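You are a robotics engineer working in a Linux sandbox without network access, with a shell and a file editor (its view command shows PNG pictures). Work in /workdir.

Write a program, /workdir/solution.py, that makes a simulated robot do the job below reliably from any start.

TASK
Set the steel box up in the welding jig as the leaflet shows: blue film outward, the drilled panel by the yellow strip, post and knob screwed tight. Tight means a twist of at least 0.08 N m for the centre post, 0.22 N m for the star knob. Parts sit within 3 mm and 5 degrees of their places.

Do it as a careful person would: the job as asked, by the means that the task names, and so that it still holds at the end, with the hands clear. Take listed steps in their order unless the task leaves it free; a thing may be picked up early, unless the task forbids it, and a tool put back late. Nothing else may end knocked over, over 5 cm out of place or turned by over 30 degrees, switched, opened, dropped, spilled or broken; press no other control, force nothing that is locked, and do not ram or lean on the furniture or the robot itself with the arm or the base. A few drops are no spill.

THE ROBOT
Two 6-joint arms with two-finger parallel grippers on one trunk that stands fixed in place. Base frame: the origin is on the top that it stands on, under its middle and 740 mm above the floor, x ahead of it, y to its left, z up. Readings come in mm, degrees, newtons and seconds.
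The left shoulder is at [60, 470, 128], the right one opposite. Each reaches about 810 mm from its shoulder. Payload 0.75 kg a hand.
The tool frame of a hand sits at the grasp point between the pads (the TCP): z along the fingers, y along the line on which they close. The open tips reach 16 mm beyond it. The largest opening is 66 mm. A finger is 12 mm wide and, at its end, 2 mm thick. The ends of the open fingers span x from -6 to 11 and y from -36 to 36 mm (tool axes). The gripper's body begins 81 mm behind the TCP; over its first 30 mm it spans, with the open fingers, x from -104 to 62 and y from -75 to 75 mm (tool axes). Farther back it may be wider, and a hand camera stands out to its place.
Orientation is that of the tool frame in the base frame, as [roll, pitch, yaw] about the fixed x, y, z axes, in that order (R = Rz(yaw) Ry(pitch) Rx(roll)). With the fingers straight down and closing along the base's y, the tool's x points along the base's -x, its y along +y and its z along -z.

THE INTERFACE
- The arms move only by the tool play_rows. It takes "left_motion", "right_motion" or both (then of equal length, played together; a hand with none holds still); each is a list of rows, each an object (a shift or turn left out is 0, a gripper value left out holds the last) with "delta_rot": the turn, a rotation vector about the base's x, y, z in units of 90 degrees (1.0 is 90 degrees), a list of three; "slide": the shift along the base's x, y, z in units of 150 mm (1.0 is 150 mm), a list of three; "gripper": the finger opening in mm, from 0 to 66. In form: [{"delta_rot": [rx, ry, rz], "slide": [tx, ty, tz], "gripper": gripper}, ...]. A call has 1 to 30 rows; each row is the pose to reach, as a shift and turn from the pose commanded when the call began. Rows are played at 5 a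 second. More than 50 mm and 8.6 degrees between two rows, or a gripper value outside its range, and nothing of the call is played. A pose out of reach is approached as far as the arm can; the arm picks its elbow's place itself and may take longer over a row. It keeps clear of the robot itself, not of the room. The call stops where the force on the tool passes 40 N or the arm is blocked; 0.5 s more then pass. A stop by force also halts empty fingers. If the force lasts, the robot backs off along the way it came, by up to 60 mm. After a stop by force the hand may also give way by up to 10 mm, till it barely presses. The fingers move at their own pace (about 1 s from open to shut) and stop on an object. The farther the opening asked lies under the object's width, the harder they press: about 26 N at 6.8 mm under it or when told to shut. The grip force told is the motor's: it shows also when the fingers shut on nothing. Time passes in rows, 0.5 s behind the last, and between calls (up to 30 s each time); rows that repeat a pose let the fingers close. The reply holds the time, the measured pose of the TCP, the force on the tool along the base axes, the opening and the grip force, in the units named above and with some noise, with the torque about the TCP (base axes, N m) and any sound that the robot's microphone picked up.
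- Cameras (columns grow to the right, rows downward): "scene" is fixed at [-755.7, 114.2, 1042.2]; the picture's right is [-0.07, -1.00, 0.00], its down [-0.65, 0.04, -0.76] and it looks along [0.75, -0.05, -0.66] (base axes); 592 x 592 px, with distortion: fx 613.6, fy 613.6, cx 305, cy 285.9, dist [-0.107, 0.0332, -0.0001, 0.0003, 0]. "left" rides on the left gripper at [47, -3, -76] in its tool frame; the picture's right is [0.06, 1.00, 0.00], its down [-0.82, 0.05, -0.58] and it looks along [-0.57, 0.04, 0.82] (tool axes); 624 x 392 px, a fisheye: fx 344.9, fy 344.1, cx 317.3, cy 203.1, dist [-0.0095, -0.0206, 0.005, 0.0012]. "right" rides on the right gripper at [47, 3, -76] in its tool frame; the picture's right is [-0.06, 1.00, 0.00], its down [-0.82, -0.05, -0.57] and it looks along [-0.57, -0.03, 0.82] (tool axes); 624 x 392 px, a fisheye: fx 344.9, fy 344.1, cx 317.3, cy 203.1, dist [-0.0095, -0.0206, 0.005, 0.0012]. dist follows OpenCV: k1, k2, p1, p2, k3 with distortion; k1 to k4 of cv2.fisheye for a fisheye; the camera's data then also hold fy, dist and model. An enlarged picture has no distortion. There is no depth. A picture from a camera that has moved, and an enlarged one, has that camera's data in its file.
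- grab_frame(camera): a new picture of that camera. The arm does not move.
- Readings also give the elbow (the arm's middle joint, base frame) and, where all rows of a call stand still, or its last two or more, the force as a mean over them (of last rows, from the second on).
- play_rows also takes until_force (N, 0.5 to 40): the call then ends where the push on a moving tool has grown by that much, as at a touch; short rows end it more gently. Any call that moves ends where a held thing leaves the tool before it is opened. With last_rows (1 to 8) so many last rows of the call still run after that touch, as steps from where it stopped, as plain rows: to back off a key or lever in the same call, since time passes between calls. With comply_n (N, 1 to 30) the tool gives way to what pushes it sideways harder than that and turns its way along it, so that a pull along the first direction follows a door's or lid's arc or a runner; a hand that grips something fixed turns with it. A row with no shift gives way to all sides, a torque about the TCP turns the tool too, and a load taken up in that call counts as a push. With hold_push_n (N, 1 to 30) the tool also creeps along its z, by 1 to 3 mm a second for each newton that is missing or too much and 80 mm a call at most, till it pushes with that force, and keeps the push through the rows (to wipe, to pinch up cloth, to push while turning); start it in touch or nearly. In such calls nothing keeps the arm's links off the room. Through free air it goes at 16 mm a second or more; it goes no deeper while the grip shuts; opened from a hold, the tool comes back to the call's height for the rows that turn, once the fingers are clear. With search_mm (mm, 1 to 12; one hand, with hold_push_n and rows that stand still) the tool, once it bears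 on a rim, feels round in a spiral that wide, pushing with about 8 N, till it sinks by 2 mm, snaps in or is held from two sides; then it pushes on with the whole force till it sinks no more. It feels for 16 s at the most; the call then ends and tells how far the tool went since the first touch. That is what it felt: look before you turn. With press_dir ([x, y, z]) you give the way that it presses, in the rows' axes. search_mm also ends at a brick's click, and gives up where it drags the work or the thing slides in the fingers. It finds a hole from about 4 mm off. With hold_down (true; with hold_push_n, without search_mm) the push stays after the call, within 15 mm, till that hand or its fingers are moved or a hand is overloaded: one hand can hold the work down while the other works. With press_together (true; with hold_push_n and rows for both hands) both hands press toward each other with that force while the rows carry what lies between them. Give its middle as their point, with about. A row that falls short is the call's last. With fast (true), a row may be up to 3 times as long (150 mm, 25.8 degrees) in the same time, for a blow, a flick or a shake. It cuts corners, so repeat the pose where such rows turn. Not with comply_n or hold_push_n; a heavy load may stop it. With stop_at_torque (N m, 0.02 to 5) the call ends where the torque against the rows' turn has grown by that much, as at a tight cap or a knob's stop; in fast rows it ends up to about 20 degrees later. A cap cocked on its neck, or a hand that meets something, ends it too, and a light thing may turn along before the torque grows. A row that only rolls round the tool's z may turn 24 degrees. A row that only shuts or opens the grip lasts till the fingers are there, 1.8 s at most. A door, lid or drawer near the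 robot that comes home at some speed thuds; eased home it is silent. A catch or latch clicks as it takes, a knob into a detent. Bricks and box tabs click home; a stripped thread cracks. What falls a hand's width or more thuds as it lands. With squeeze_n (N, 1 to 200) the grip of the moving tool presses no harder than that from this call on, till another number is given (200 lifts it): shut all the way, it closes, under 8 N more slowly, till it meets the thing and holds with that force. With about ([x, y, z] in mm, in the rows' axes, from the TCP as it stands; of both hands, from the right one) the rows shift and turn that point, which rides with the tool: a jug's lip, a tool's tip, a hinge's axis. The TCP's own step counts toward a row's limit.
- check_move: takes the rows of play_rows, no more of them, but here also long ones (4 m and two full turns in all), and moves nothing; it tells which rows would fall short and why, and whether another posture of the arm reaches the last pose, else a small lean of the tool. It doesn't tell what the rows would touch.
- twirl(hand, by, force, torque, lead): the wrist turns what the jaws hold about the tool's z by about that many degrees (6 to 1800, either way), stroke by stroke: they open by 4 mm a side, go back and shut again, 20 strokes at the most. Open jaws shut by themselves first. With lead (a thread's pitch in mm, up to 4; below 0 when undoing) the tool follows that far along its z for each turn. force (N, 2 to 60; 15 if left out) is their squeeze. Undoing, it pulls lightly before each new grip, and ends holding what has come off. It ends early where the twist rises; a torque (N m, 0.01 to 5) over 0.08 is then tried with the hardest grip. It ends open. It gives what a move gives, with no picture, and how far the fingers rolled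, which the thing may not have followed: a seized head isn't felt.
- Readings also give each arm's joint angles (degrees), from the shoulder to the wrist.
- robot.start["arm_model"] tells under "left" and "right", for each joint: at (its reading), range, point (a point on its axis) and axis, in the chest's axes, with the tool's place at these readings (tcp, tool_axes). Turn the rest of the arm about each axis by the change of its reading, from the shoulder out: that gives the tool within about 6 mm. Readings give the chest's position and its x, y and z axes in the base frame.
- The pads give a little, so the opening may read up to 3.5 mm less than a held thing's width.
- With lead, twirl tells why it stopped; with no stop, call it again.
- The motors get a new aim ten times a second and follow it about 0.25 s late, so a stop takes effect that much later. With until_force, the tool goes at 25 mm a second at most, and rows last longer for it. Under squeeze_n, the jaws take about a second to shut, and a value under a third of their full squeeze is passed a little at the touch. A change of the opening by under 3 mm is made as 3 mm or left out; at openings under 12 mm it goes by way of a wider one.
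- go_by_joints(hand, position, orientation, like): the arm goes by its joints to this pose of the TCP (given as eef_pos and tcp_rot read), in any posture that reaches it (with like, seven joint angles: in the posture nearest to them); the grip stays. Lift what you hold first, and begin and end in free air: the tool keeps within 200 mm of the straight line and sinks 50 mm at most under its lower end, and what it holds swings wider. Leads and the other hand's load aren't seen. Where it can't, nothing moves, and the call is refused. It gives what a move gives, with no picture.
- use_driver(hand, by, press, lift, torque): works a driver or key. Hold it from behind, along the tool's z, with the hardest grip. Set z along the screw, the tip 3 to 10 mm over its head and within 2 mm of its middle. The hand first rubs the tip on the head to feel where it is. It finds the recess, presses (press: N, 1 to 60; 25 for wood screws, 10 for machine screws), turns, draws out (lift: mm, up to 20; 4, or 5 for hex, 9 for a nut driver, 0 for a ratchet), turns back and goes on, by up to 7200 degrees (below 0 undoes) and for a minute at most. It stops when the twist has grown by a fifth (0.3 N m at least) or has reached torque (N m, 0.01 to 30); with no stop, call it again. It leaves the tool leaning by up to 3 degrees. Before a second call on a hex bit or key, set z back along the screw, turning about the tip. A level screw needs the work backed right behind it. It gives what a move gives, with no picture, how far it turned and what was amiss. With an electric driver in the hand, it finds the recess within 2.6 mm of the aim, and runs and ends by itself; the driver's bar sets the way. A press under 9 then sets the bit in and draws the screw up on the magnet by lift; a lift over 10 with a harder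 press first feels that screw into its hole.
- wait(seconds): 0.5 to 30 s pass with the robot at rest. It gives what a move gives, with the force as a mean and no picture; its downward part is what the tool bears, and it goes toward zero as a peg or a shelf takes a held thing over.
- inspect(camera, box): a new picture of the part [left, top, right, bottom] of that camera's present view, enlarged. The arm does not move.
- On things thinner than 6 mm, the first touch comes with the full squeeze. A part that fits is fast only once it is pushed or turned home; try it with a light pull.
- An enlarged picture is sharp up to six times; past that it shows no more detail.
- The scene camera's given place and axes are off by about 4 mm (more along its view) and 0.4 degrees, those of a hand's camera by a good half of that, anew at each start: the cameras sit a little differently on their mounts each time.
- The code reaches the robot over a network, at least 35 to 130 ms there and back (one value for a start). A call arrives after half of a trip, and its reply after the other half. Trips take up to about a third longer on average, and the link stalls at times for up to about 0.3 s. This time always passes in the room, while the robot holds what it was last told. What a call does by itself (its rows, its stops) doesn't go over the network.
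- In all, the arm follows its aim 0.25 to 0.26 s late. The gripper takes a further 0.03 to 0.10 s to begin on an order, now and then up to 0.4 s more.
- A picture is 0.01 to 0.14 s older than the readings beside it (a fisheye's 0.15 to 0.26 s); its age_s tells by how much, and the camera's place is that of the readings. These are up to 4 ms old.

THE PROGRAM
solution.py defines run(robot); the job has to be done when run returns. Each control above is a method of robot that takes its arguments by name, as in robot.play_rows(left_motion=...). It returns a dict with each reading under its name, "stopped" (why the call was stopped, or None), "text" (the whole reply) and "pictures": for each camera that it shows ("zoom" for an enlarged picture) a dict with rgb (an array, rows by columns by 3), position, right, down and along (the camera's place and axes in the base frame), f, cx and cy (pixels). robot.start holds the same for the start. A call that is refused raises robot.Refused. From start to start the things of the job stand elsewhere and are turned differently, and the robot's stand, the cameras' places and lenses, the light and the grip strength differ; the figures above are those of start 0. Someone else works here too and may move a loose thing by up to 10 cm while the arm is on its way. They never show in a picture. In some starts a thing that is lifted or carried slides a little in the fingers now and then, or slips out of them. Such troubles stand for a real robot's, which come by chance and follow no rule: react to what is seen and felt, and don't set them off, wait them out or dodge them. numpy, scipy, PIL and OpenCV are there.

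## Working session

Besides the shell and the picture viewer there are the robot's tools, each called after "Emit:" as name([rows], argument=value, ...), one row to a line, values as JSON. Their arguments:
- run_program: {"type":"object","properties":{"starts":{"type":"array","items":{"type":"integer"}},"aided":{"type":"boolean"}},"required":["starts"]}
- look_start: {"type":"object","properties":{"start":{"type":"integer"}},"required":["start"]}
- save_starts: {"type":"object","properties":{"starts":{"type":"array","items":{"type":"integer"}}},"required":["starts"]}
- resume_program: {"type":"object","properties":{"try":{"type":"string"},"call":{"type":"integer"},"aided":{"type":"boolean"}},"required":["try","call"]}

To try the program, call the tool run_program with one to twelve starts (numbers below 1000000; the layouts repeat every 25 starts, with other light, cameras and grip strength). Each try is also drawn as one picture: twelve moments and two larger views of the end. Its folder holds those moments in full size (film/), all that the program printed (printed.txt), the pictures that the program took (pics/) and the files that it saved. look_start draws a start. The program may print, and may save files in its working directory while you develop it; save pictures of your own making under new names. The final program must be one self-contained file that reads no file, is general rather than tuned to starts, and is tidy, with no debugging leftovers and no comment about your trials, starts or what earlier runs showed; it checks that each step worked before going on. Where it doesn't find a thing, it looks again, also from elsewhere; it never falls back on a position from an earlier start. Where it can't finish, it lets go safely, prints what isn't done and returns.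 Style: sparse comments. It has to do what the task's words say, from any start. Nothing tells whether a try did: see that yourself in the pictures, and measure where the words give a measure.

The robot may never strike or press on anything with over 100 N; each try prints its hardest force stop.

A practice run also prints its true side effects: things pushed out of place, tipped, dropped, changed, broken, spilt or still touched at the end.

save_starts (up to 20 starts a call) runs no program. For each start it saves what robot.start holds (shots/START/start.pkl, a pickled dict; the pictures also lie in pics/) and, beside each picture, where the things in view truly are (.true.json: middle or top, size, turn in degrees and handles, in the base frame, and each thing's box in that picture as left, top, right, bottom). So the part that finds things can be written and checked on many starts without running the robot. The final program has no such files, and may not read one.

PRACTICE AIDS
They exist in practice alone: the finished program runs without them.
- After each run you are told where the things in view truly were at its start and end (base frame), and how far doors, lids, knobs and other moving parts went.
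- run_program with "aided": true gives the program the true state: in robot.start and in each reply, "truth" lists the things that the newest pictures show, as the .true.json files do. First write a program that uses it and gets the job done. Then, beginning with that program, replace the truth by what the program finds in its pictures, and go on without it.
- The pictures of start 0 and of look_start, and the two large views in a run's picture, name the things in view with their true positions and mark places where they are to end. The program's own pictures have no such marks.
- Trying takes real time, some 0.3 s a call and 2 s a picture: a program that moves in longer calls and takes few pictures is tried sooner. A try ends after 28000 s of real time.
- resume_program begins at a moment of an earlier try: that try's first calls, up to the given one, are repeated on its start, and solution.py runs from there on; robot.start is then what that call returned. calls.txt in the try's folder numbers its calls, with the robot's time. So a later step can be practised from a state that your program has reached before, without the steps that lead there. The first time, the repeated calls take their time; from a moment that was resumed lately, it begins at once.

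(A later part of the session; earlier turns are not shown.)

Emit:
run_program(starts=[30,27,29,31,33,34,35,36,38,40,42,44], aided=true)

```text
start 30: the program ran to its end; ended at 1351 s after 849 calls; force stops 0; side effects: none; picture: runs/035_start30/film.png
truly, at the start (base frame, mm): slotted block middle [203.0, 406.0, 14.0], turned -89.0 degrees; drilled side panel middle [428.0, 522.0, 45.0], turned -60.0 degrees; slotted block middle [-19.0, 141.0, 14.0], turned -122.0 degrees; short side panel middle [388.0, 499.0, 45.0], turned -60.0 degrees; slotted block middle [116.0, 93.0, 14.0], turned -173.0 degrees; long side panel middle [467.0, 545.0, 45.0], turned -60.0 degrees; slotted block middle [301.0, 34.0, 14.0], turned 32.0 degrees; short side panel middle [348.0, 476.0, 45.0], turned -60.0 degrees; purge ring middle [506.0, 348.0, 19.0], turned -161.0 degrees; top cover middle [220.0, -129.0, 15.0], turned 164.0 degrees; thrust washer middle [675.0, 471.0, 5.0], turned -16.0 degrees; centre post middle [617.0, 426.0, 70.0], turned -146.0 degrees; star knob middle [672.0, 286.0, 12.0], turned 169.0 degrees; panel rack middle [408.0, 510.0, 14.0], turned -150.0 degrees; peg board middle [555.0, 384.0, 12.0], turned -146.0 degrees
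truly, at the end (base frame, mm): slotted block middle [270.0, 295.0, 30.0], turned -135.0 degrees; drilled side panel middle [279.0, 288.0, 56.0], turned -135.0 degrees; short side panel middle [261.0, 198.0, 56.0], turned -45.0 degrees; slotted block middle [359.0, 206.0, 30.0], turned 45.0 degrees; long side panel middle [351.0, 215.0, 56.0], turned 45.0 degrees; slotted block middle [253.0, 189.0, 30.0], turned -44.0 degrees; short side panel middle [368.0, 305.0, 56.0], turned 135.0 degrees; top cover middle [315.0, 250.0, 98.0], turned 45.0 degrees; thrust washer middle [315.0, 252.0, 118.0], turned -106.0 degrees; centre post middle [315.0, 251.0, 75.0], turned 80.0 degrees; star knob middle [315.0, 251.0, 135.0], turned 129.0 degrees; leaflet middle [541.0, 22.0, 133.0], turned -136.0 degrees; panel rack middle [407.0, 510.0, 14.0], turned -150.0 degrees; peg board middle [555.0, 383.0, 12.0], turned -146.0 degrees
267 v24 TIGHT centre post 0.18
367 v31 TROUBLE the slotted block does not show in the fingers
374 v33 TROUBLE the slotted block does not show in the fingers
380 v35 TROUBLE the slotted block does not show in the fingers
1348 v116 TIGHT star knob 0.36
1348 v116 DONE
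real 1286 s, sim 1351 s

start 27: the program ran to its end; ended at 1145 s after 755 calls; force stops 0; side effects: none; picture: runs/035_start27/film.png
truly, at the start (base frame, mm): slotted block middle [143.0, 144.0, 14.0], turned 154.0 degrees; drilled side panel middle [471.0, 532.0, 45.0], turned -51.0 degrees; slotted block middle [143.0, 330.0, 14.0], turned -62.0 degrees; short side panel middle [435.0, 503.0, 45.0], turned -51.0 degrees; slotted block middle [350.0, 53.0, 14.0], turned 105.0 degrees; long side panel middle [507.0, 561.0, 45.0], turned -51.0 degrees; slotted block middle [256.0, 4.0, 14.0], turned -145.0 degrees; short side panel middle [399.0, 474.0, 45.0], turned -51.0 degrees; purge ring middle [597.0, 296.0, 19.0], turned 17.0 degrees; top cover middle [151.0, -164.0, 15.0], turned 131.0 degrees; thrust washer middle [706.0, 468.0, 5.0], turned 83.0 degrees; centre post middle [636.0, 364.0, 70.0], turned -133.0 degrees; star knob middle [517.0, 197.0, 12.0], turned 18.0 degrees; leaflet middle [511.0, -26.0, 133.0], turned -137.0 degrees; panel rack middle [453.0, 518.0, 14.0], turned -141.0 degrees; peg board middle [585.0, 309.0, 12.0], turned -133.0 degrees
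truly, at the end (base frame, mm): slotted block middle [377.0, 313.0, 30.0], turned 135.0 degrees; drilled side panel middle [279.0, 288.0, 56.0], turned -135.0 degrees; slotted block middle [253.0, 189.0, 30.0], turned -44.0 degrees; short side panel middle [261.0, 197.0, 56.0], turned -44.0 degrees; slotted block middle [359.0, 207.0, 30.0], turned 46.0 degrees; slotted block middle [271.0, 295.0, 30.0], turned -135.0 degrees; short side panel middle [369.0, 305.0, 56.0], turned 135.0 degrees; top cover middle [315.0, 251.0, 98.0], turned -136.0 degrees; thrust washer middle [314.0, 252.0, 118.0], turned 8.0 degrees; centre post middle [315.0, 251.0, 75.0], turned 107.0 degrees; star knob middle [315.0, 251.0, 135.0], turned 179.0 degrees; peg board middle [585.0, 309.0, 12.0], turned -133.0 degrees; leaflet middle [511.0, -26.0, 133.0], turned -137.0 degrees; panel rack middle [452.0, 517.0, 14.0], turned -141.0 degrees
263 v23 TIGHT centre post 0.24
1142 v102 TIGHT star knob 0.37
1142 v102 DONE
real 1089 s, sim 1145 s

start 29: the program ran to its end; ended at 1115 s after 772 calls; force stops 0; side effects: none; picture: runs/035_start29/film.png
truly, at the start (base frame, mm): slotted block middle [415.0, 94.0, 14.0], turned -9.0 degrees; drilled side panel middle [436.0, 515.0, 45.0], turned -15.0 degrees; slotted block middle [132.0, 108.0, 14.0], turned -178.0 degrees; short side panel middle [425.0, 470.0, 45.0], turned -15.0 degrees; slotted block middle [91.0, 268.0, 14.0], turned -124.0 degrees; long side panel middle [448.0, 559.0, 45.0], turned -15.0 degrees; slotted block middle [287.0, 26.0, 14.0], turned 46.0 degrees; short side panel middle [413.0, 426.0, 45.0], turned -15.0 degrees; purge ring middle [477.0, 160.0, 7.0], turned -47.0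 degrees; top cover middle [239.0, -116.0, 15.0], turned 153.0 degrees; thrust washer middle [707.0, 299.0, 5.0], turned -58.0 degrees; centre post middle [624.0, 491.0, 70.0], turned -108.0 degrees; star knob middle [544.0, 264.0, 12.0], turned 147.0 degrees; panel rack middle [430.0, 492.0, 14.0], turned -105.0 degrees; peg board middle [601.0, 420.0, 12.0], turned -108.0 degrees; leaflet middle [567.0, 30.0, 133.0], turned -136.0 degrees
truly, at the end (base frame, mm): slotted block middle [359.0, 207.0, 30.0], turned 46.0 degrees; drilled side panel middle [279.0, 287.0, 56.0], turned -135.0 degrees; slotted block middle [271.0, 295.0, 30.0], turned -135.0 degrees; short side panel middle [263.0, 196.0, 56.0], turned -43.0 degrees; slotted block middle [377.0, 313.0, 30.0], turned 135.0 degrees; slotted block middle [252.0, 189.0, 30.0], turned -44.0 degrees; short side panel middle [369.0, 305.0, 56.0], turned 135.0 degrees; purge ring middle [314.0, 251.0, 23.0], turned -107.0 degrees; top cover middle [316.0, 251.0, 98.0], turned -135.0 degrees; thrust washer middle [315.0, 251.0, 118.0], turned -74.0 degrees; centre post middle [315.0, 251.0, 75.0], turned -101.0 degrees; star knob middle [315.0, 251.0, 135.0], turned 48.0 degrees; panel rack middle [430.0, 492.0, 14.0], turned -105.0 degrees; leaflet middle [567.0, 30.0, 133.0], turned -136.0 degrees; peg board middle [601.0, 420.0, 12.0], turned -108.0 degrees
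118 v21 TROUBLE the centre post does not go home
270 v27 TIGHT centre post 0.24
638 v86 TROUBLE the short panel does not go home
1111 v113 TIGHT star knob 0.37
1111 v113 DONE
real 1087 s, sim 1115 s

start 31: the program ran to its end; ended at 1178 s after 779 calls; force stops 0; side effects: none; picture: runs/035_start31/film.png
truly, at the start (base frame, mm): slotted block middle [0.0, 231.0, 14.0], turned -45.0 degrees; drilled side panel middle [422.0, 399.0, 45.0], turned -38.0 degrees; slotted block middle [318.0, 20.0, 14.0], turned 129.0 degrees; short side panel middle [394.0, 362.0, 45.0], turned -38.0 degrees; slotted block middle [66.0, 64.0, 14.0], turned -60.0 degrees; long side panel middle [451.0, 435.0, 45.0], turned -38.0 degrees; slotted block middle [134.0, -9.0, 14.0], turned -112.0 degrees; short side panel middle [366.0, 326.0, 45.0], turned -38.0 degrees; purge ring middle [733.0, 383.0, 7.0], turned -113.0 degrees; top cover middle [135.0, -196.0, 15.0], turned 78.0 degrees; thrust washer middle [490.0, 551.0, 5.0], turned -117.0 degrees; centre post middle [625.0, 359.0, 70.0], turned -148.0 degrees; star knob middle [453.0, 203.0, 12.0], turned 14.0 degrees; panel rack middle [408.0, 380.0, 14.0], turned -128.0 degrees; peg board middle [561.0, 320.0, 12.0], turned -148.0 degrees; leaflet middle [521.0, -5.0, 133.0], turned -133.0 degrees
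truly, at the end (base frame, mm): slotted block middle [182.0, 119.0, 30.0], turned -45.0 degrees; drilled side panel middle [208.0, 216.0, 56.0], turned -135.0 degrees; slotted block middle [288.0, 136.0, 30.0], turned 45.0 degrees; short side panel middle [298.0, 233.0, 56.0], turned 135.0 degrees; slotted block middle [200.0, 224.0, 30.0], turned -135.0 degrees; short side panel middle [190.0, 126.0, 56.0], turned -45.0 degrees; top cover middle [245.0, 180.0, 98.0], turned 45.0 degrees; thrust washer middle [244.0, 179.0, 118.0], turned -149.0 degrees; centre post middle [244.0, 180.0, 75.0], turned 102.0 degrees; star knob middle [244.0, 180.0, 135.0], turned -65.0 degrees; panel rack middle [408.0, 380.0, 14.0], turned -128.0 degrees; leaflet middle [521.0, -5.0, 133.0], turned -133.0 degrees; peg board middle [561.0, 320.0, 12.0], turned -148.0 degrees
265 v23 TIGHT centre post 0.19
330 v29 TROUBLE the arm was stopped
485 v47 TROUBLE the arm was stopped
516 v49 TROUBLE the slotted block does not show in the fingers
1174 v110 TIGHT star knob 0.33
1174 v110 DONE
real 1149 s, sim 1178 s

start 33: the program ran to its end; ended at 1302 s after 870 calls; force stops 0; side effects: none; picture: runs/035_start33/film.png
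truly, at the start (base frame, mm): slotted block middle [200.0, 377.0, 14.0], turned -157.0 degrees; drilled side panel middle [419.0, 539.0, 45.0], turned -46.0 degrees; slotted block middle [81.0, 80.0, 14.0], turned -74.0 degrees; short side panel middle [385.0, 507.0, 45.0], turned -46.0 degrees; slotted block middle [196.0, 28.0, 14.0], turned 174.0 degrees; long side panel middle [452.0, 571.0, 45.0], turned -46.0 degrees; slotted block middle [87.0, 219.0, 14.0], turned 34.0 degrees; short side panel middle [352.0, 475.0, 45.0], turned -46.0 degrees; purge ring middle [454.0, 156.0, 7.0], turned 145.0 degrees; top cover middle [123.0, -99.0, 15.0], turned -41.0 degrees; thrust washer middle [611.0, 647.0, 5.0], turned 130.0 degrees; centre post middle [624.0, 472.0, 70.0], turned -158.0 degrees; star knob middle [474.0, 370.0, 16.0], turned 124.0 degrees; panel rack middle [402.0, 523.0, 14.0], turned -136.0 degrees; peg board middle [555.0, 444.0, 12.0], turned -158.0 degrees; leaflet middle [592.0, 66.0, 133.0], turned -134.0 degrees
truly, at the end (base frame, mm): slotted block middle [271.0, 295.0, 30.0], turned -136.0 degrees; drilled side panel middle [279.0, 288.0, 56.0], turned -136.0 degrees; slotted block middle [253.0, 189.0, 30.0], turned -45.0 degrees; short side panel middle [369.0, 305.0, 56.0], turned 135.0 degrees; slotted block middle [377.0, 313.0, 30.0], turned 135.0 degrees; slotted block middle [359.0, 207.0, 30.0], turned 46.0 degrees; short side panel middle [261.0, 198.0, 56.0], turned -45.0 degrees; top cover middle [313.0, 252.0, 98.0], turned 45.0 degrees; thrust washer middle [314.0, 252.0, 118.0], turned -45.0 degrees; centre post middle [315.0, 251.0, 75.0], turned 66.0 degrees; star knob middle [315.0, 251.0, 135.0], turned 69.0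 degrees; leaflet middle [592.0, 66.0, 133.0], turned -134.0 degrees; panel rack middle [402.0, 523.0, 14.0], turned -136.0 degrees; peg board middle [555.0, 444.0, 12.0], turned -158.0 degrees
257 v23 TIGHT centre post 0.15
712 v92 TROUBLE the cover does not go home
773 v100 TROUBLE the washer was missed
1299 v122 TIGHT star knob 0.38
1299 v122 DONE
real 1204 s, sim 1302 s

start 34: the program ran to its end; ended at 1277 s after 852 calls; force stops 0; side effects: none; picture: runs/035_start34/film.png
truly, at the start (base frame, mm): slotted block middle [109.0, -6.0, 14.0], turned -64.0 degrees; drilled side panel middle [485.0, 537.0, 45.0], turned -54.0 degrees; slotted block middle [131.0, 147.0, 14.0], turned -120.0 degrees; short side panel middle [448.0, 510.0, 45.0], turned -54.0 degrees; slotted block middle [127.0, 302.0, 14.0], turned -102.0 degrees; long side panel middle [522.0, 564.0, 45.0], turned -54.0 degrees; slotted block middle [344.0, 15.0, 14.0], turned -156.0 degrees; short side panel middle [411.0, 483.0, 45.0], turned -54.0 degrees; purge ring middle [502.0, 204.0, 7.0], turned 30.0 degrees; top cover middle [169.0, -145.0, 15.0], turned -110.0 degrees; thrust washer middle [738.0, 320.0, 5.0], turned -77.0 degrees; centre post middle [717.0, 458.0, 70.0], turned -138.0 degrees; star knob middle [532.0, 289.0, 12.0], turned -135.0 degrees; panel rack middle [467.0, 524.0, 14.0], turned -144.0 degrees; peg board middle [661.0, 408.0, 12.0], turned -138.0 degrees
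truly, at the end (base frame, mm): drilled side panel middle [279.0, 287.0, 56.0], turned -135.0 degrees; slotted block middle [271.0, 295.0, 30.0], turned -135.0 degrees; short side panel middle [368.0, 304.0, 56.0], turned 135.0 degrees; slotted block middle [252.0, 189.0, 30.0], turned -45.0 degrees; long side panel middle [350.0, 215.0, 56.0], turned 46.0 degrees; slotted block middle [359.0, 207.0, 30.0], turned 45.0 degrees; short side panel middle [260.0, 198.0, 56.0], turned -45.0 degrees; top cover middle [314.0, 252.0, 98.0], turned -135.0 degrees; thrust washer middle [314.0, 252.0, 118.0], turned -115.0 degrees; centre post middle [315.0, 251.0, 75.0], turned 82.0 degrees; star knob middle [315.0, 251.0, 135.0], turned 51.0 degrees; leaflet middle [572.0, 41.0, 133.0], turned -135.0 degrees; panel rack middle [466.0, 523.0, 14.0], turned -144.0 degrees
282 v25 TIGHT centre post 0.19
856 v101 TROUBLE the arm was stopped on its way
1274 v114 TIGHT star knob 0.39
1274 v114 DONE
real 1196 s, sim 1277 s

start 35: the program ran to its end; ended at 1044 s after 725 calls; force stops 0; side effects: none; picture: runs/035_start35/film.png
truly, at the start (base frame, mm): slotted block middle [90.0, 65.0, 14.0], turned 49.0 degrees; drilled side panel middle [439.0, 519.0, 45.0], turned -48.0 degrees; slotted block middle [201.0, 1.0, 14.0], turned 142.0 degrees; short side panel middle [404.0, 488.0, 45.0], turned -48.0 degrees; slotted block middle [272.0, 41.0, 14.0], turned -33.0 degrees; long side panel middle [473.0, 549.0, 45.0], turned -48.0 degrees; slotted block middle [69.0, 210.0, 14.0], turned 13.0 degrees; short side panel middle [370.0, 458.0, 45.0], turned -48.0 degrees; purge ring middle [706.0, 315.0, 7.0], turned 18.0 degrees; top cover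 middle [144.0, -175.0, 15.0], turned 5.0 degrees; thrust washer middle [521.0, 610.0, 5.0], turned 76.0 degrees; centre post middle [626.0, 411.0, 70.0], turned -151.0 degrees; star knob middle [472.0, 338.0, 24.0], turned -165.0 degrees; panel rack middle [421.0, 504.0, 14.0], turned -138.0 degrees; peg board middle [560.0, 374.0, 12.0], turned -151.0 degrees
truly, at the end (base frame, mm): drilled side panel middle [279.0, 286.0, 56.0], turned -136.0 degrees; slotted block middle [359.0, 206.0, 30.0], turned 45.0 degrees; short side panel middle [369.0, 304.0, 56.0], turned 135.0 degrees; slotted block middle [271.0, 295.0, 30.0], turned -136.0 degrees; long side panel middle [351.0, 214.0, 56.0], turned 45.0 degrees; slotted block middle [252.0, 189.0, 30.0], turned -45.0 degrees; short side panel middle [261.0, 197.0, 56.0], turned -45.0 degrees; top cover middle [314.0, 250.0, 98.0], turned 45.0 degrees; thrust washer middle [314.0, 250.0, 118.0], turned -1.0 degrees; centre post middle [315.0, 251.0, 75.0], turned 88.0 degrees; star knob middle [315.0, 251.0, 135.0], turned 16.0 degrees; leaflet middle [503.0, 24.0, 133.0], turned -131.0 degrees; panel rack middle [420.0, 503.0, 14.0], turned -139.0 degrees; peg board middle [560.0, 374.0, 12.0], turned -151.0 degrees
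245 v24 TIGHT centre post 0.24
1040 v104 TIGHT star knob 0.33
1040 v104 DONE
real 1008 s, sim 1044 s

start 36: the program ran to its end; ended at 1241 s after 834 calls; force stops 0; side effects: none; picture: runs/035_start36/film.png
truly, at the start (base frame, mm): slotted block middle [404.0, 124.0, 14.0], turned 86.0 degrees; drilled side panel middle [526.0, 539.0, 45.0], turned -38.0 degrees; slotted block middle [80.0, 206.0, 14.0], turned -29.0 degrees; short side panel middle [498.0, 503.0, 45.0], turned -38.0 degrees; slotted block middle [159.0, 70.0, 14.0], turned -97.0 degrees; long side panel middle [555.0, 575.0, 45.0], turned -38.0 degrees; slotted block middle [289.0, -1.0, 14.0], turned -117.0 degrees; short side panel middle [469.0, 467.0, 45.0], turned -38.0 degrees; purge ring middle [755.0, 519.0, 7.0], turned 163.0 degrees; top cover middle [201.0, -185.0, 15.0], turned 136.0 degrees; thrust washer middle [761.0, 294.0, 5.0], turned 109.0 degrees; centre post middle [678.0, 468.0, 70.0], turned -133.0 degrees; star knob middle [482.0, 302.0, 12.0], turned 90.0 degrees; panel rack middle [512.0, 521.0, 14.0], turned -128.0 degrees; peg board middle [627.0, 413.0, 12.0], turned -133.0 degrees
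truly, at the end (base frame, mm): slotted block middle [359.0, 207.0, 30.0], turned 45.0 degrees; drilled side panel middle [279.0, 287.0, 56.0], turned -135.0 degrees; short side panel middle [368.0, 305.0, 56.0], turned 135.0 degrees; slotted block middle [271.0, 295.0, 30.0], turned -134.0 degrees; long side panel middle [351.0, 215.0, 56.0], turned 44.0 degrees; slotted block middle [253.0, 189.0, 30.0], turned -45.0 degrees; short side panel middle [261.0, 198.0, 56.0], turned -45.0 degrees; top cover middle [315.0, 252.0, 98.0], turned -135.0 degrees; thrust washer middle [315.0, 252.0, 118.0], turned 75.0 degrees; centre post middle [315.0, 251.0, 75.0], turned -103.0 degrees; star knob middle [315.0, 251.0, 135.0], turned -130.0 degrees; leaflet middle [540.0, 9.0, 133.0], turned -137.0 degrees; panel rack middle [512.0, 521.0, 14.0], turned -128.0 degrees; peg board middle [627.0, 413.0, 12.0], turned -133.0 degrees
264 v22 TIGHT centre post 0.19
682 v83 TROUBLE the short panel does not go home
794 v100 TROUBLE the washer was missed
844 v104 TROUBLE the washer does not go home
1238 v115 TIGHT star knob 0.37
1238 v115 DONE
real 1110 s, sim 1241 s

start 38: the program ran to its end; ended at 1139 s after 793 calls; force stops 0; side effects: none; picture: runs/035_start38/film.png
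truly, at the start (base frame, mm): slotted block middle [170.0, 363.0, 14.0], turned 162.0 degrees; drilled side panel middle [437.0, 459.0, 45.0], turned -61.0 degrees; slotted block middle [227.0, -29.0, 14.0], turned -148.0 degrees; short side panel middle [397.0, 436.0, 45.0], turned -61.0 degrees; slotted block middle [402.0, 96.0, 14.0], turned 139.0 degrees; long side panel middle [478.0, 481.0, 45.0], turned -61.0 degrees; slotted block middle [105.0, 16.0, 14.0], turned -142.0 degrees; short side panel middle [357.0, 414.0, 45.0], turned -61.0 degrees; purge ring middle [675.0, 505.0, 7.0], turned -162.0 degrees; top cover middle [164.0, -167.0, 15.0], turned -73.0 degrees; thrust washer middle [518.0, 213.0, 5.0], turned -8.0 degrees; centre post middle [623.0, 441.0, 70.0], turned -117.0 degrees; star knob middle [643.0, 270.0, 12.0], turned 120.0 degrees; panel rack middle [417.0, 447.0, 14.0], turned -151.0 degrees; peg board middle [589.0, 374.0, 12.0], turned -117.0 degrees
truly, at the end (base frame, mm): slotted block middle [235.0, 260.0, 30.0], turned -135.0 degrees; drilled side panel middle [243.0, 252.0, 56.0], turned -135.0 degrees; short side panel middle [333.0, 270.0, 56.0], turned 135.0 degrees; slotted block middle [217.0, 153.0, 30.0], turned -45.0 degrees; long side panel middle [315.0, 179.0, 56.0], turned 45.0 degrees; slotted block middle [323.0, 171.0, 30.0], turned 45.0 degrees; short side panel middle [225.0, 162.0, 56.0], turned -45.0 degrees; top cover middle [279.0, 216.0, 98.0], turned -134.0 degrees; thrust washer middle [279.0, 216.0, 118.0], turned 142.0 degrees; centre post middle [279.0, 216.0, 75.0], turned 108.0 degrees; star knob middle [279.0, 216.0, 135.0], turned -166.0 degrees; leaflet middle [492.0, -34.0, 133.0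], turned -135.0 degrees; panel rack middle [417.0, 447.0, 14.0], turned -151.0 degrees; peg board middle [589.0, 374.0, 12.0], turned -117.0 degrees
235 v23 TIGHT centre post 0.14
304 v29 TROUBLE the slotted block does not come free
692 v93 TROUBLE the cover does not go home
1135 v112 TIGHT star knob 0.36
1135 v112 DONE
real 1043 s, sim 1139 s

start 40: the program ran to its end; ended at 1195 s after 795 calls; force stops 0; side effects: none; picture: runs/035_start40/film.png
truly, at the start (base frame, mm): slotted block middle [47.0, 140.0, 14.0], turned 110.0 degrees; drilled side panel middle [503.0, 448.0, 45.0], turned -30.0 degrees; slotted block middle [80.0, 251.0, 14.0], turned 75.0 degrees; short side panel middle [480.0, 409.0, 45.0], turned -30.0 degrees; slotted block middle [413.0, 125.0, 14.0], turned -41.0 degrees; long side panel middle [526.0, 488.0, 45.0], turned -30.0 degrees; slotted block middle [325.0, 14.0, 14.0], turned -179.0 degrees; short side panel middle [457.0, 369.0, 45.0], turned -30.0 degrees; purge ring middle [743.0, 483.0, 7.0], turned 102.0 degrees; top cover middle [218.0, -127.0, 15.0], turned -88.0 degrees; thrust washer middle [529.0, 285.0, 5.0], turned 143.0 degrees; centre post middle [735.0, 419.0, 70.0], turned -151.0 degrees; star knob middle [558.0, 230.0, 12.0], turned -78.0 degrees; panel rack middle [492.0, 428.0, 14.0], turned -120.0 degrees; peg board middle [670.0, 383.0, 12.0], turned -151.0 degrees
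truly, at the end (base frame, mm): slotted block middle [359.0, 207.0, 30.0], turned 45.0 degrees; drilled side panel middle [279.0, 288.0, 56.0], turned -134.0 degrees; short side panel middle [261.0, 198.0, 56.0], turned -45.0 degrees; slotted block middle [271.0, 296.0, 30.0], turned -134.0 degrees; long side panel middle [351.0, 215.0, 56.0], turned 45.0 degrees; slotted block middle [252.0, 189.0, 30.0], turned -45.0 degrees; short side panel middle [369.0, 305.0, 56.0], turned 135.0 degrees; top cover middle [314.0, 251.0, 98.0], turned -135.0 degrees; thrust washer middle [314.0, 252.0, 118.0], turned 157.0 degrees; centre post middle [315.0, 251.0, 75.0], turned 75.0 degrees; star knob middle [315.0, 251.0, 135.0], turned 117.0 degrees; panel rack middle [491.0, 428.0, 14.0], turned -120.0 degrees; leaflet middle [552.0, 7.0, 133.0], turned -135.0 degrees
304 v25 TIGHT centre post 0.20
1191 v103 TIGHT star knob 0.36
1191 v103 DONE
real 1081 s, sim 1195 s

start 42: the program ran to its end; ended at 1238 s after 781 calls; force stops 0; side effects: none; picture: runs/035_start42/film.png
truly, at the start (base frame, mm): slotted block middle [95.0, 178.0, 14.0], turned -44.0 degrees; drilled side panel middle [477.0, 472.0, 45.0], turned -31.0 degrees; slotted block middle [251.0, 17.0, 14.0], turned -115.0 degrees; short side panel middle [453.0, 433.0, 45.0], turned -31.0 degrees; slotted block middle [202.0, 78.0, 14.0], turned -41.0 degrees; long side panel middle [500.0, 512.0, 45.0], turned -31.0 degrees; slotted block middle [115.0, 14.0, 14.0], turned -58.0 degrees; short side panel middle [429.0, 393.0, 45.0], turned -31.0 degrees; purge ring middle [663.0, 273.0, 7.0], turned -152.0 degrees; top cover middle [278.0, -169.0, 15.0], turned -25.0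 degrees; thrust washer middle [780.0, 228.0, 5.0], turned 59.0 degrees; centre post middle [656.0, 429.0, 70.0], turned -127.0 degrees; star knob middle [516.0, 247.0, 12.0], turned 86.0 degrees; panel rack middle [465.0, 453.0, 14.0], turned -121.0 degrees; peg board middle [611.0, 370.0, 12.0], turned -127.0 degrees; leaflet middle [517.0, 50.0, 133.0], turned -135.0 degrees
truly, at the end (base frame, mm): slotted block middle [253.0, 189.0, 30.0], turned -45.0 degrees; drilled side panel middle [279.0, 287.0, 56.0], turned -135.0 degrees; slotted block middle [271.0, 295.0, 30.0], turned -134.0 degrees; short side panel middle [260.0, 197.0, 56.0], turned -45.0 degrees; long side panel middle [350.0, 215.0, 56.0], turned 45.0 degrees; slotted block middle [359.0, 207.0, 30.0], turned 45.0 degrees; short side panel middle [368.0, 305.0, 56.0], turned 135.0 degrees; top cover middle [315.0, 251.0, 98.0], turned 44.0 degrees; thrust washer middle [314.0, 252.0, 118.0], turned 119.0 degrees; star knob middle [315.0, 251.0, 135.0], turned 13.0 degrees; leaflet middle [517.0, 50.0, 133.0], turned -135.0 degrees; panel rack middle [465.0, 452.0, 14.0], turned -121.0 degrees; peg board middle [610.0, 370.0, 12.0], turned -127.0 degrees
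243 v23 TIGHT centre post 0.22
404 v37 TROUBLE the arm was stopped on its way
760 v92 TROUBLE there is no way to the place of the cover
1234 v111 TIGHT star knob 0.34
1234 v111 DONE
real 1095 s, sim 1238 s

start 44: the program ran to its end; ended at 1316 s after 874 calls; force stops 0; side effects: none; picture: runs/035_start44/film.png
truly, at the start (base frame, mm): slotted block middle [31.0, 265.0, 14.0], turned -152.0 degrees; drilled side panel middle [499.0, 518.0, 45.0], turned -29.0 degrees; slotted block middle [273.0, 1.0, 14.0], turned -95.0 degrees; short side panel middle [477.0, 478.0, 45.0], turned -29.0 degrees; slotted block middle [383.0, 93.0, 14.0], turned 16.0 degrees; long side panel middle [522.0, 558.0, 45.0], turned -29.0 degrees; slotted block middle [76.0, 187.0, 14.0], turned 132.0 degrees; short side panel middle [454.0, 438.0, 45.0], turned -29.0 degrees; purge ring middle [506.0, 303.0, 7.0], turned -171.0 degrees; top cover middle [161.0, -81.0, 15.0], turned -37.0 degrees; thrust washer middle [706.0, 336.0, 5.0], turned 157.0 degrees; centre post middle [660.0, 475.0, 70.0], turned -127.0 degrees; star knob middle [658.0, 262.0, 12.0], turned -128.0 degrees; panel rack middle [488.0, 498.0, 14.0], turned -119.0 degrees; leaflet middle [530.0, 26.0, 133.0], turned -135.0 degrees
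truly, at the end (base frame, mm): slotted block middle [377.0, 313.0, 30.0], turned 135.0 degrees; drilled side panel middle [279.0, 288.0, 56.0], turned -136.0 degrees; slotted block middle [271.0, 295.0, 30.0], turned -136.0 degrees; short side panel middle [369.0, 305.0, 56.0], turned 135.0 degrees; slotted block middle [359.0, 207.0, 30.0], turned 46.0 degrees; slotted block middle [270.0, 205.0, 30.0], turned 135.0 degrees; short side panel middle [261.0, 198.0, 56.0], turned -45.0 degrees; top cover middle [316.0, 252.0, 98.0], turned 44.0 degrees; thrust washer middle [315.0, 252.0, 118.0], turned 137.0 degrees; centre post middle [315.0, 251.0, 75.0], turned 99.0 degrees; star knob middle [315.0, 251.0, 135.0], turned 51.0 degrees; leaflet middle [530.0, 26.0, 133.0], turned -135.0 degrees; panel rack middle [488.0, 498.0, 14.0], turned -119.0 degrees; peg board middle [614.0, 415.0, 12.0], turned -127.0 degrees
245 v23 TIGHT centre post 0.23
1312 v113 TIGHT star knob 0.65
1312 v113 DONE
real 1256 s, sim 1316 s
```

```bash
cd /workdir; wc -l src/*; cat runs/035_start44/say.txt | head -150
```

```text
   195 src/a_geom.py
    45 src/b_kin.py
   124 src/c_shape.py
   138 src/d_parts.py
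   105 src/d_things.py
   169 src/e_fit.py
    85 src/f_calib.py
   231 src/g_arm.py
   281 src/h_find.py
   201 src/i_world.py
   169 src/j_plan.py
   266 src/k_eyes.py
   214 src/l_hands.py
   200 src/m_job.py
    77 src/z_dev.py
  2500 total
2 v0 go 1
9 v2 learn 0.95 746
9 v2 go 1
13 v3 learn 0.96 766
13 v3 go 1
17 v4 learn 0.95 804
17 v4 go 1
22 v5 learn 0.94 945
22 v5 go 1
26 v6 learn 0.96 766
26 v6 go 1
30 v7 learn 0.95 853
30 v7 go 1
33 v8 learn 0.97 948
33 v8 go 1
38 v9 learn 0.96 1038
38 v9 go 1
41 v10 go 1
43 v11 go 1
45 v12 go 1
48 v13 go 1
50 v14 go 1
52 v15 go 1
55 v16 go 1
58 v17 learn 0.96 269
58 v17 learn 0.00 0
58 v17 learn 0.00 0
58 v17 learn 0.98 321
58 v17 learn 0.00 0
58 v17 learn 0.94 536
58 v17 learn 0.00 0
58 v17 learn 0.98 392
58 v17 found peg board(618,408,4.8 t0 y52)
58 v17 found slotted block(383,88,12.8 t0 y-164)
58 v17 found slotted block(33,264,12.7 t0 y27)
58 v17 found slotted block(77,186,13.0 t0 y-48)
58 v17 found slotted block(273,-3,12.1 t0 y85)
58 v17 found purge ring(508,298,6.4 t0 y-0)
58 v17 found cover(159,-83,13.0 t0 y142)
58 v17 found washer(709,328,4.4 t0 y-0)
58 v17 found star knob(660,254,11.9 t0 y-9)
58 v17 lost []
58 v17 plan centre post(665,468,68.4 t0 y0) cost 1.8 width 16 opening 32 lean 14  [-0.3 57.0 38.3 2.0 71.2 -2.3]
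58 v17 go 1
84 v18 review centre post(665,468,68.4 t0 y0) 0.94 364 [-1.1 -0.7 3.0 -0.2 -0.3 -0.0]
84 v18 review washer(709,328,4.4 t0 y-0) 0.85 133 [1.7 -1.7 0.1 -0.2 -0.2 -0.0]
89 v18 creep -2.20 -0.97 [1.3 -0.6 1.4 0.2 0.8 -0.0]
90 v18 creep 0.60 2.07 [0.6 -0.4 -0.5 0.2 1.3 -0.0]
93 v18 at grip [-0.2 0.8 -0.2 0.4 -0.1 0.3]
95 v18 gripped 14.80 [0.0 0.1 -0.1 0.3 -0.1 0.1]
96 v18 lifted [-0.5 -0.0 -2.1 0.0 0.1 -0.2] 14.40
96 v18 go 1
101 v19 anchor 0.99 302 [-0.5 0.7 0.1 0.0 0.0 0.0]
101 v19 in hand centre post 0.83 255 [0.0 0.0 -0.0 -0.2 -0.3 0.1]
106 v20 anchor 0.99 286 [-0.4 0.8 0.1 0.0 0.0 0.1]
106 v20 in hand centre post 0.78 239 [0.1 0.1 -0.0 -0.1 -0.1 0.0]
106 v20 at gate 7 0 0 [-0.1 -0.3 0.0 0.4 -0.2 0.1]
109 v20 creep -0.58 1.68 [-0.2 0.3 0.0 -0.1 -1.2 -0.2]
110 v20 creep 0.66 4.64 [0.7 -0.3 -1.0 -0.2 -1.4 -0.2]
110 v21 anchor 0.99 291 [-0.5 0.7 0.3 0.0 0.0 0.1]
110 v21 in hand centre post 0.80 244 [-0.1 -0.3 0.0 -0.8 0.4 0.2]
110 v21 landed -0.00 [0.2 0.0 -0.3 -0.2 -0.5 0.2]
   TRUTH centre post [315.0 251.0 78.0] y99 t0
117 v22 anchor 0.98 354 [-0.2 0.9 0.3 0.0 0.0 -0.0]
117 v22 check centre post 0.73 284 [-0.2 -0.1 -0.0 -0.2 -0.1 0.0] loose 0.74 286 [-0.3 -0.1 0.7 -0.2 -0.5 0.0]
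117 v22 MOUNTED centre post
117 v22 go 2
143 v22 rolled True 124.78 0.06 14.40 [-0.6 -0.7 0.7 0.3 0.3 -0.1] [([315.0, 251.0, 77.0], -174.0, 0)]
145 v22 opened 808.01 0.00 [([315.0, 251.0, 77.0], -174.0, 0)]
169 v22 rolled True 124.74 0.10 14.40 [-0.7 -0.8 0.7 0.2 0.3 -0.0] [([315.0, 251.0, 76.0], -54.0, 0)]
171 v22 opened 568.30 0.00 [([315.0, 251.0, 76.0], -54.0, 0)]
192 v22 rolled True 124.37 0.07 14.40 [-0.3 -0.6 1.0 0.2 0.2 -0.1] [([315.0, 251.0, 75.0], 67.0, 0)]
194 v22 opened 328.85 0.00 [([315.0, 251.0, 75.0], 67.0, 0)]
210 v22 rolled True 124.84 -0.00 14.40 [0.0 -0.7 1.2 0.2 0.2 -0.0] [([315.0, 251.0, 75.0], -173.0, 0)]
212 v22 opened 88.91 0.00 [([315.0, 251.0, 75.0], -173.0, 0)]
228 v22 REPLY stopped in row 11 (left hand): the torque grew by the amount asked; the commanded pose is now the measured one stopped in row 11 (left hand): the torque grew by the amount asked; the commanded pose is now the measured one
228 v22 rolled False -36.08 -0.14 14.40 [0.3 -0.5 0.4 0.2 0.1 -0.1] [([315.0, 251.0, 74.0], 108.0, 0)]
231 v22 wrench -31.35 0.19 14.40 [([315.0, 251.0, 74.0], 104.0, 0)]
234 v22 wrench -25.33 0.17 14.40 [([315.0, 251.0, 74.0], 99.0, 0)]
237 v22 wrench -19.45 0.21 14.40 [([315.0, 251.0, 74.0], 99.0, 0)]
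240 v22 wrench -13.41 0.24 14.40 [([315.0, 251.0, 74.0], 99.0, 0)]
242 v22 opened -12.78 0.23 [([315.0, 251.0, 74.0], 99.0, 0)]
   TRUTH centre post [315.0 251.0 74.0] y99 t0
245 v23 anchor 0.96 424 [-0.8 0.1 0.2 0.0 0.1 0.1]
245 v23 check centre post 0.87 325 [0.1 -0.4 0.3 -0.1 -0.1 0.0] loose 0.86 334 [0.1 -0.4 1.0 0.1 0.0 -0.0]
245 v23 TIGHT centre post 0.23
245 v23 plan purge ring(508,298,6.4 t0 y-0) cost 4.7 width 42 opening 58 lean 37  [-34.9 36.6 93.6 53.1 46.0 -102.9]
245 v23 go 2
259 v24 review purge ring(508,298,6.4 t0 y-0) 0.94 218 [0.6 0.9 0.4 0.3 0.0 -0.0]
259 v24 review peg board(618,408,4.8 t0 y52) 0.81 224 [1.9 0.9 0.9 0.0 -0.2 0.2]
263 v24 creep -0.28 1.92 [-0.6 -0.3 -0.3 0.2 0.2 0.8]
264 v24 creep 0.30 1.65 [0.3 0.6 -0.9 -0.7 1.4 0.5]
266 v24 at grip [-0.9 -0.4 0.2 -0.1 0.6 0.3]
268 v24 gripped 40.80 [-0.6 -0.7 0.2 -0.2 0.6 0.2]
269 v24 lifted [-0.6 0.5 -0.7 0.4 0.2 -0.4] 40.80
269 v24 go 3
278 v25 anchor 0.90 435 [-0.4 1.2 -0.1 -0.1 -0.0 -0.1]
278 v25 in hand purge ring 0.75 150 [-0.1 0.1 -0.6 -0.1 -0.8 0.1]
283 v26 anchor 0.89 439 [-0.6 1.1 -0.0 -0.1 0.0 -0.1]
283 v26 in hand purge ring 0.77 153 [0.0 -0.0 -0.3 0.0 -0.2 -0.0]
283 v26 at gate 117 0 0 [0.4 0.1 -0.9 0.1 -0.6 0.4]
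285 v26 creep 1.04 0.85 [0.5 -0.3 -1.0 -0.1 -0.2 -0.7]
292 v27 anchor 0.81 503 [-0.7 1.0 -0.2 -0.1 -0.0 -0.1]
292 v27 in hand purge ring 0.84 148 [0.2 -0.1 -0.1 -0.0 0.0 0.0]
294 v27 at gate 72 0 0 [0.0 0.1 -0.2 -0.4 0.1 0.2]
295 v27 creep 0.55 1.74 [-0.1 0.1 -0.9 -0.5 -0.6 0.7]
299 v27 creep 1.14 2.15 [1.2 -0.5 -0.9 -0.2 -0.5 -0.2]
300 v27 creep 1.10 4.06 [0.1 0.2 -1.3 -0.2 -0.5 -0.3]
300 v27 landed 0.30 [0.2 0.1 0.3 -0.5 -0.2 0.3]
   TRUTH purge ring [315.0 251.0 23.0] y24 t0
305 v28 anchor 0.82 582 [-0.7 1.2 -0.1 -0.1 0.1 -0.2]
305 v28 check purge ring 0.97 141 [-0.4 0.4 0.1 -0.0 -0.2 -0.0] loose 0.95 140 [-0.4 0.4 0.2 -0.3 -0.7 -0.0]
305 v28 MOUNTED purge ring
305 v28 plan slotted block(33,264,12.7 t0 y27) cost 5.0 width 18 opening 34 lean 30  [-66.0 -1.3 142.1 -41.7 47.8 -62.7]
305 v28 go 2
312 v29 review slotted block(33,264,12.7 t0 y27) 0.95 194 [0.7 0.4 -0.3 -0.1 0.0 -0.2]
312 v29 review slotted block(77,186,13.0 t0 y-48) 0.84 292 [0.2 0.5 -0.5 0.3 -0.0 -0.2]
316 v29 creep 0.66 0.93 [0.0 -1.4 -0.5 -1.4 -0.1 0.7]
317 v29 creep 1.39 2.75 [-0.7 -0.2 -1.5 -1.9 -0.1 0.9]
318 v29 at grip [0.2 0.2 -0.4 -0.1 0.1 -0.2]
320 v29 gripped 17.20 [0.2 0.3 -0.4 -0.1 -0.1 -0.4]
321 v29 lifted [-1.4 -0.1 -0.2 -0.1 0.0 -0.3] 17.20
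321 v29 go 3
327 v30 anchor 0.90 615 [-0.5 0.4 0.5 -0.2 0.0 -0.1]
327 v30 in hand slotted block 0.94 162 [-0.3 -0.2 -0.4 0.1 -0.2 0.3]
332 v31 anchor 0.90 431 [-0.7 0.6 0.5 -0.2 0.1 -0.0]
332 v31 in hand slotted block 0.97 168 [-0.1 0.1 -0.2 0.0 -0.1 0.0]
332 v31 at gate 16 0 0 [-0.2 -0.2 0.6 -0.1 -0.2 0.2]
333 v31 creep 1.49 2.09 [-0.3 0.0 -1.6 -0.4 -0.3 0.0]
334 v31 creep -0.63 1.37 [-0.1 -0.1 0.3 -0.7 -0.6 -0.3]
336 v31 creep -0.02 2.57 [0.2 -0.4 -0.1 -0.3 -0.2 -0.2]
336 v32 anchor 0.92 272 [-0.7 0.7 0.4 -0.1 0.1 0.0]
336 v32 in hand slotted block 0.96 154 [0.1 -0.1 -0.1 0.2 0.0 0.0]
336 v32 landed -0.90 [-0.4 -0.0 -0.6 -0.0 0.4 0.2]
   TRUTH slotted block [376.0 313.0 30.0] y135 t0
340 v33 anchor 0.87 685 [-0.6 0.4 0.3 -0.1 -0.1 -0.1]
340 v33 check slotted block 0.99 179 [-0.5 -0.2 -0.3 -0.0 -0.0 0.2] loose 0.99 180 [-0.8 -0.1 -1.0 0.2 0.3 0.2]
340 v33 MOUNTED slotted block
340 v33 plan slotted block(78,186,12.5 t0 y-49) cost 4.8 width 56 opening 66 lean 22  [-73.5 8.6 129.3 -32.3 38.7 -90.3]
340 v33 go 3
   TRUTH slotted block [82.0 262.0 14.0] y111 t0
346 v34 review slotted block(78,186,12.5 t0 y-49) 0.21 20 [-3.0 15.9 28.0 55.8 -76.4 56.2]
346 v34 found slotted block(83,238,13.0 t0 y-66)
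346 v34 plan slotted block(83,238,13.0 t0 y-66) cost 4.4 width 56 opening 66 lean 22  [-66.6 4.2 134.3 -30.2 47.3 -69.2]
346 v34 go 1
350 v35 review slotted block(83,238,13.0 t0 y-66) 0.92 99 [-20.0 24.7 22.1 -5.6 -123.7 128.1]
350 v35 plan slotted block(84,261,21.6 t88 y110) cost 6.2 width 56 opening 66 lean 54  [-38.6 18.3 134.3 -46.2 72.1 154.6]
350 v35 go 2
380 v36 review slotted block(84,261,21.6 t88 y110) 0.71 129 [-0.2 22.9 36.2 88.4 -1.1 -0.9]
380 v36 plan slotted block(63,253,13.4 t0 y110) cost 4.4 width 56 opening 66 lean 15  [-70.6 -0.6 136.8 -19.7 47.0 -77.5]
```

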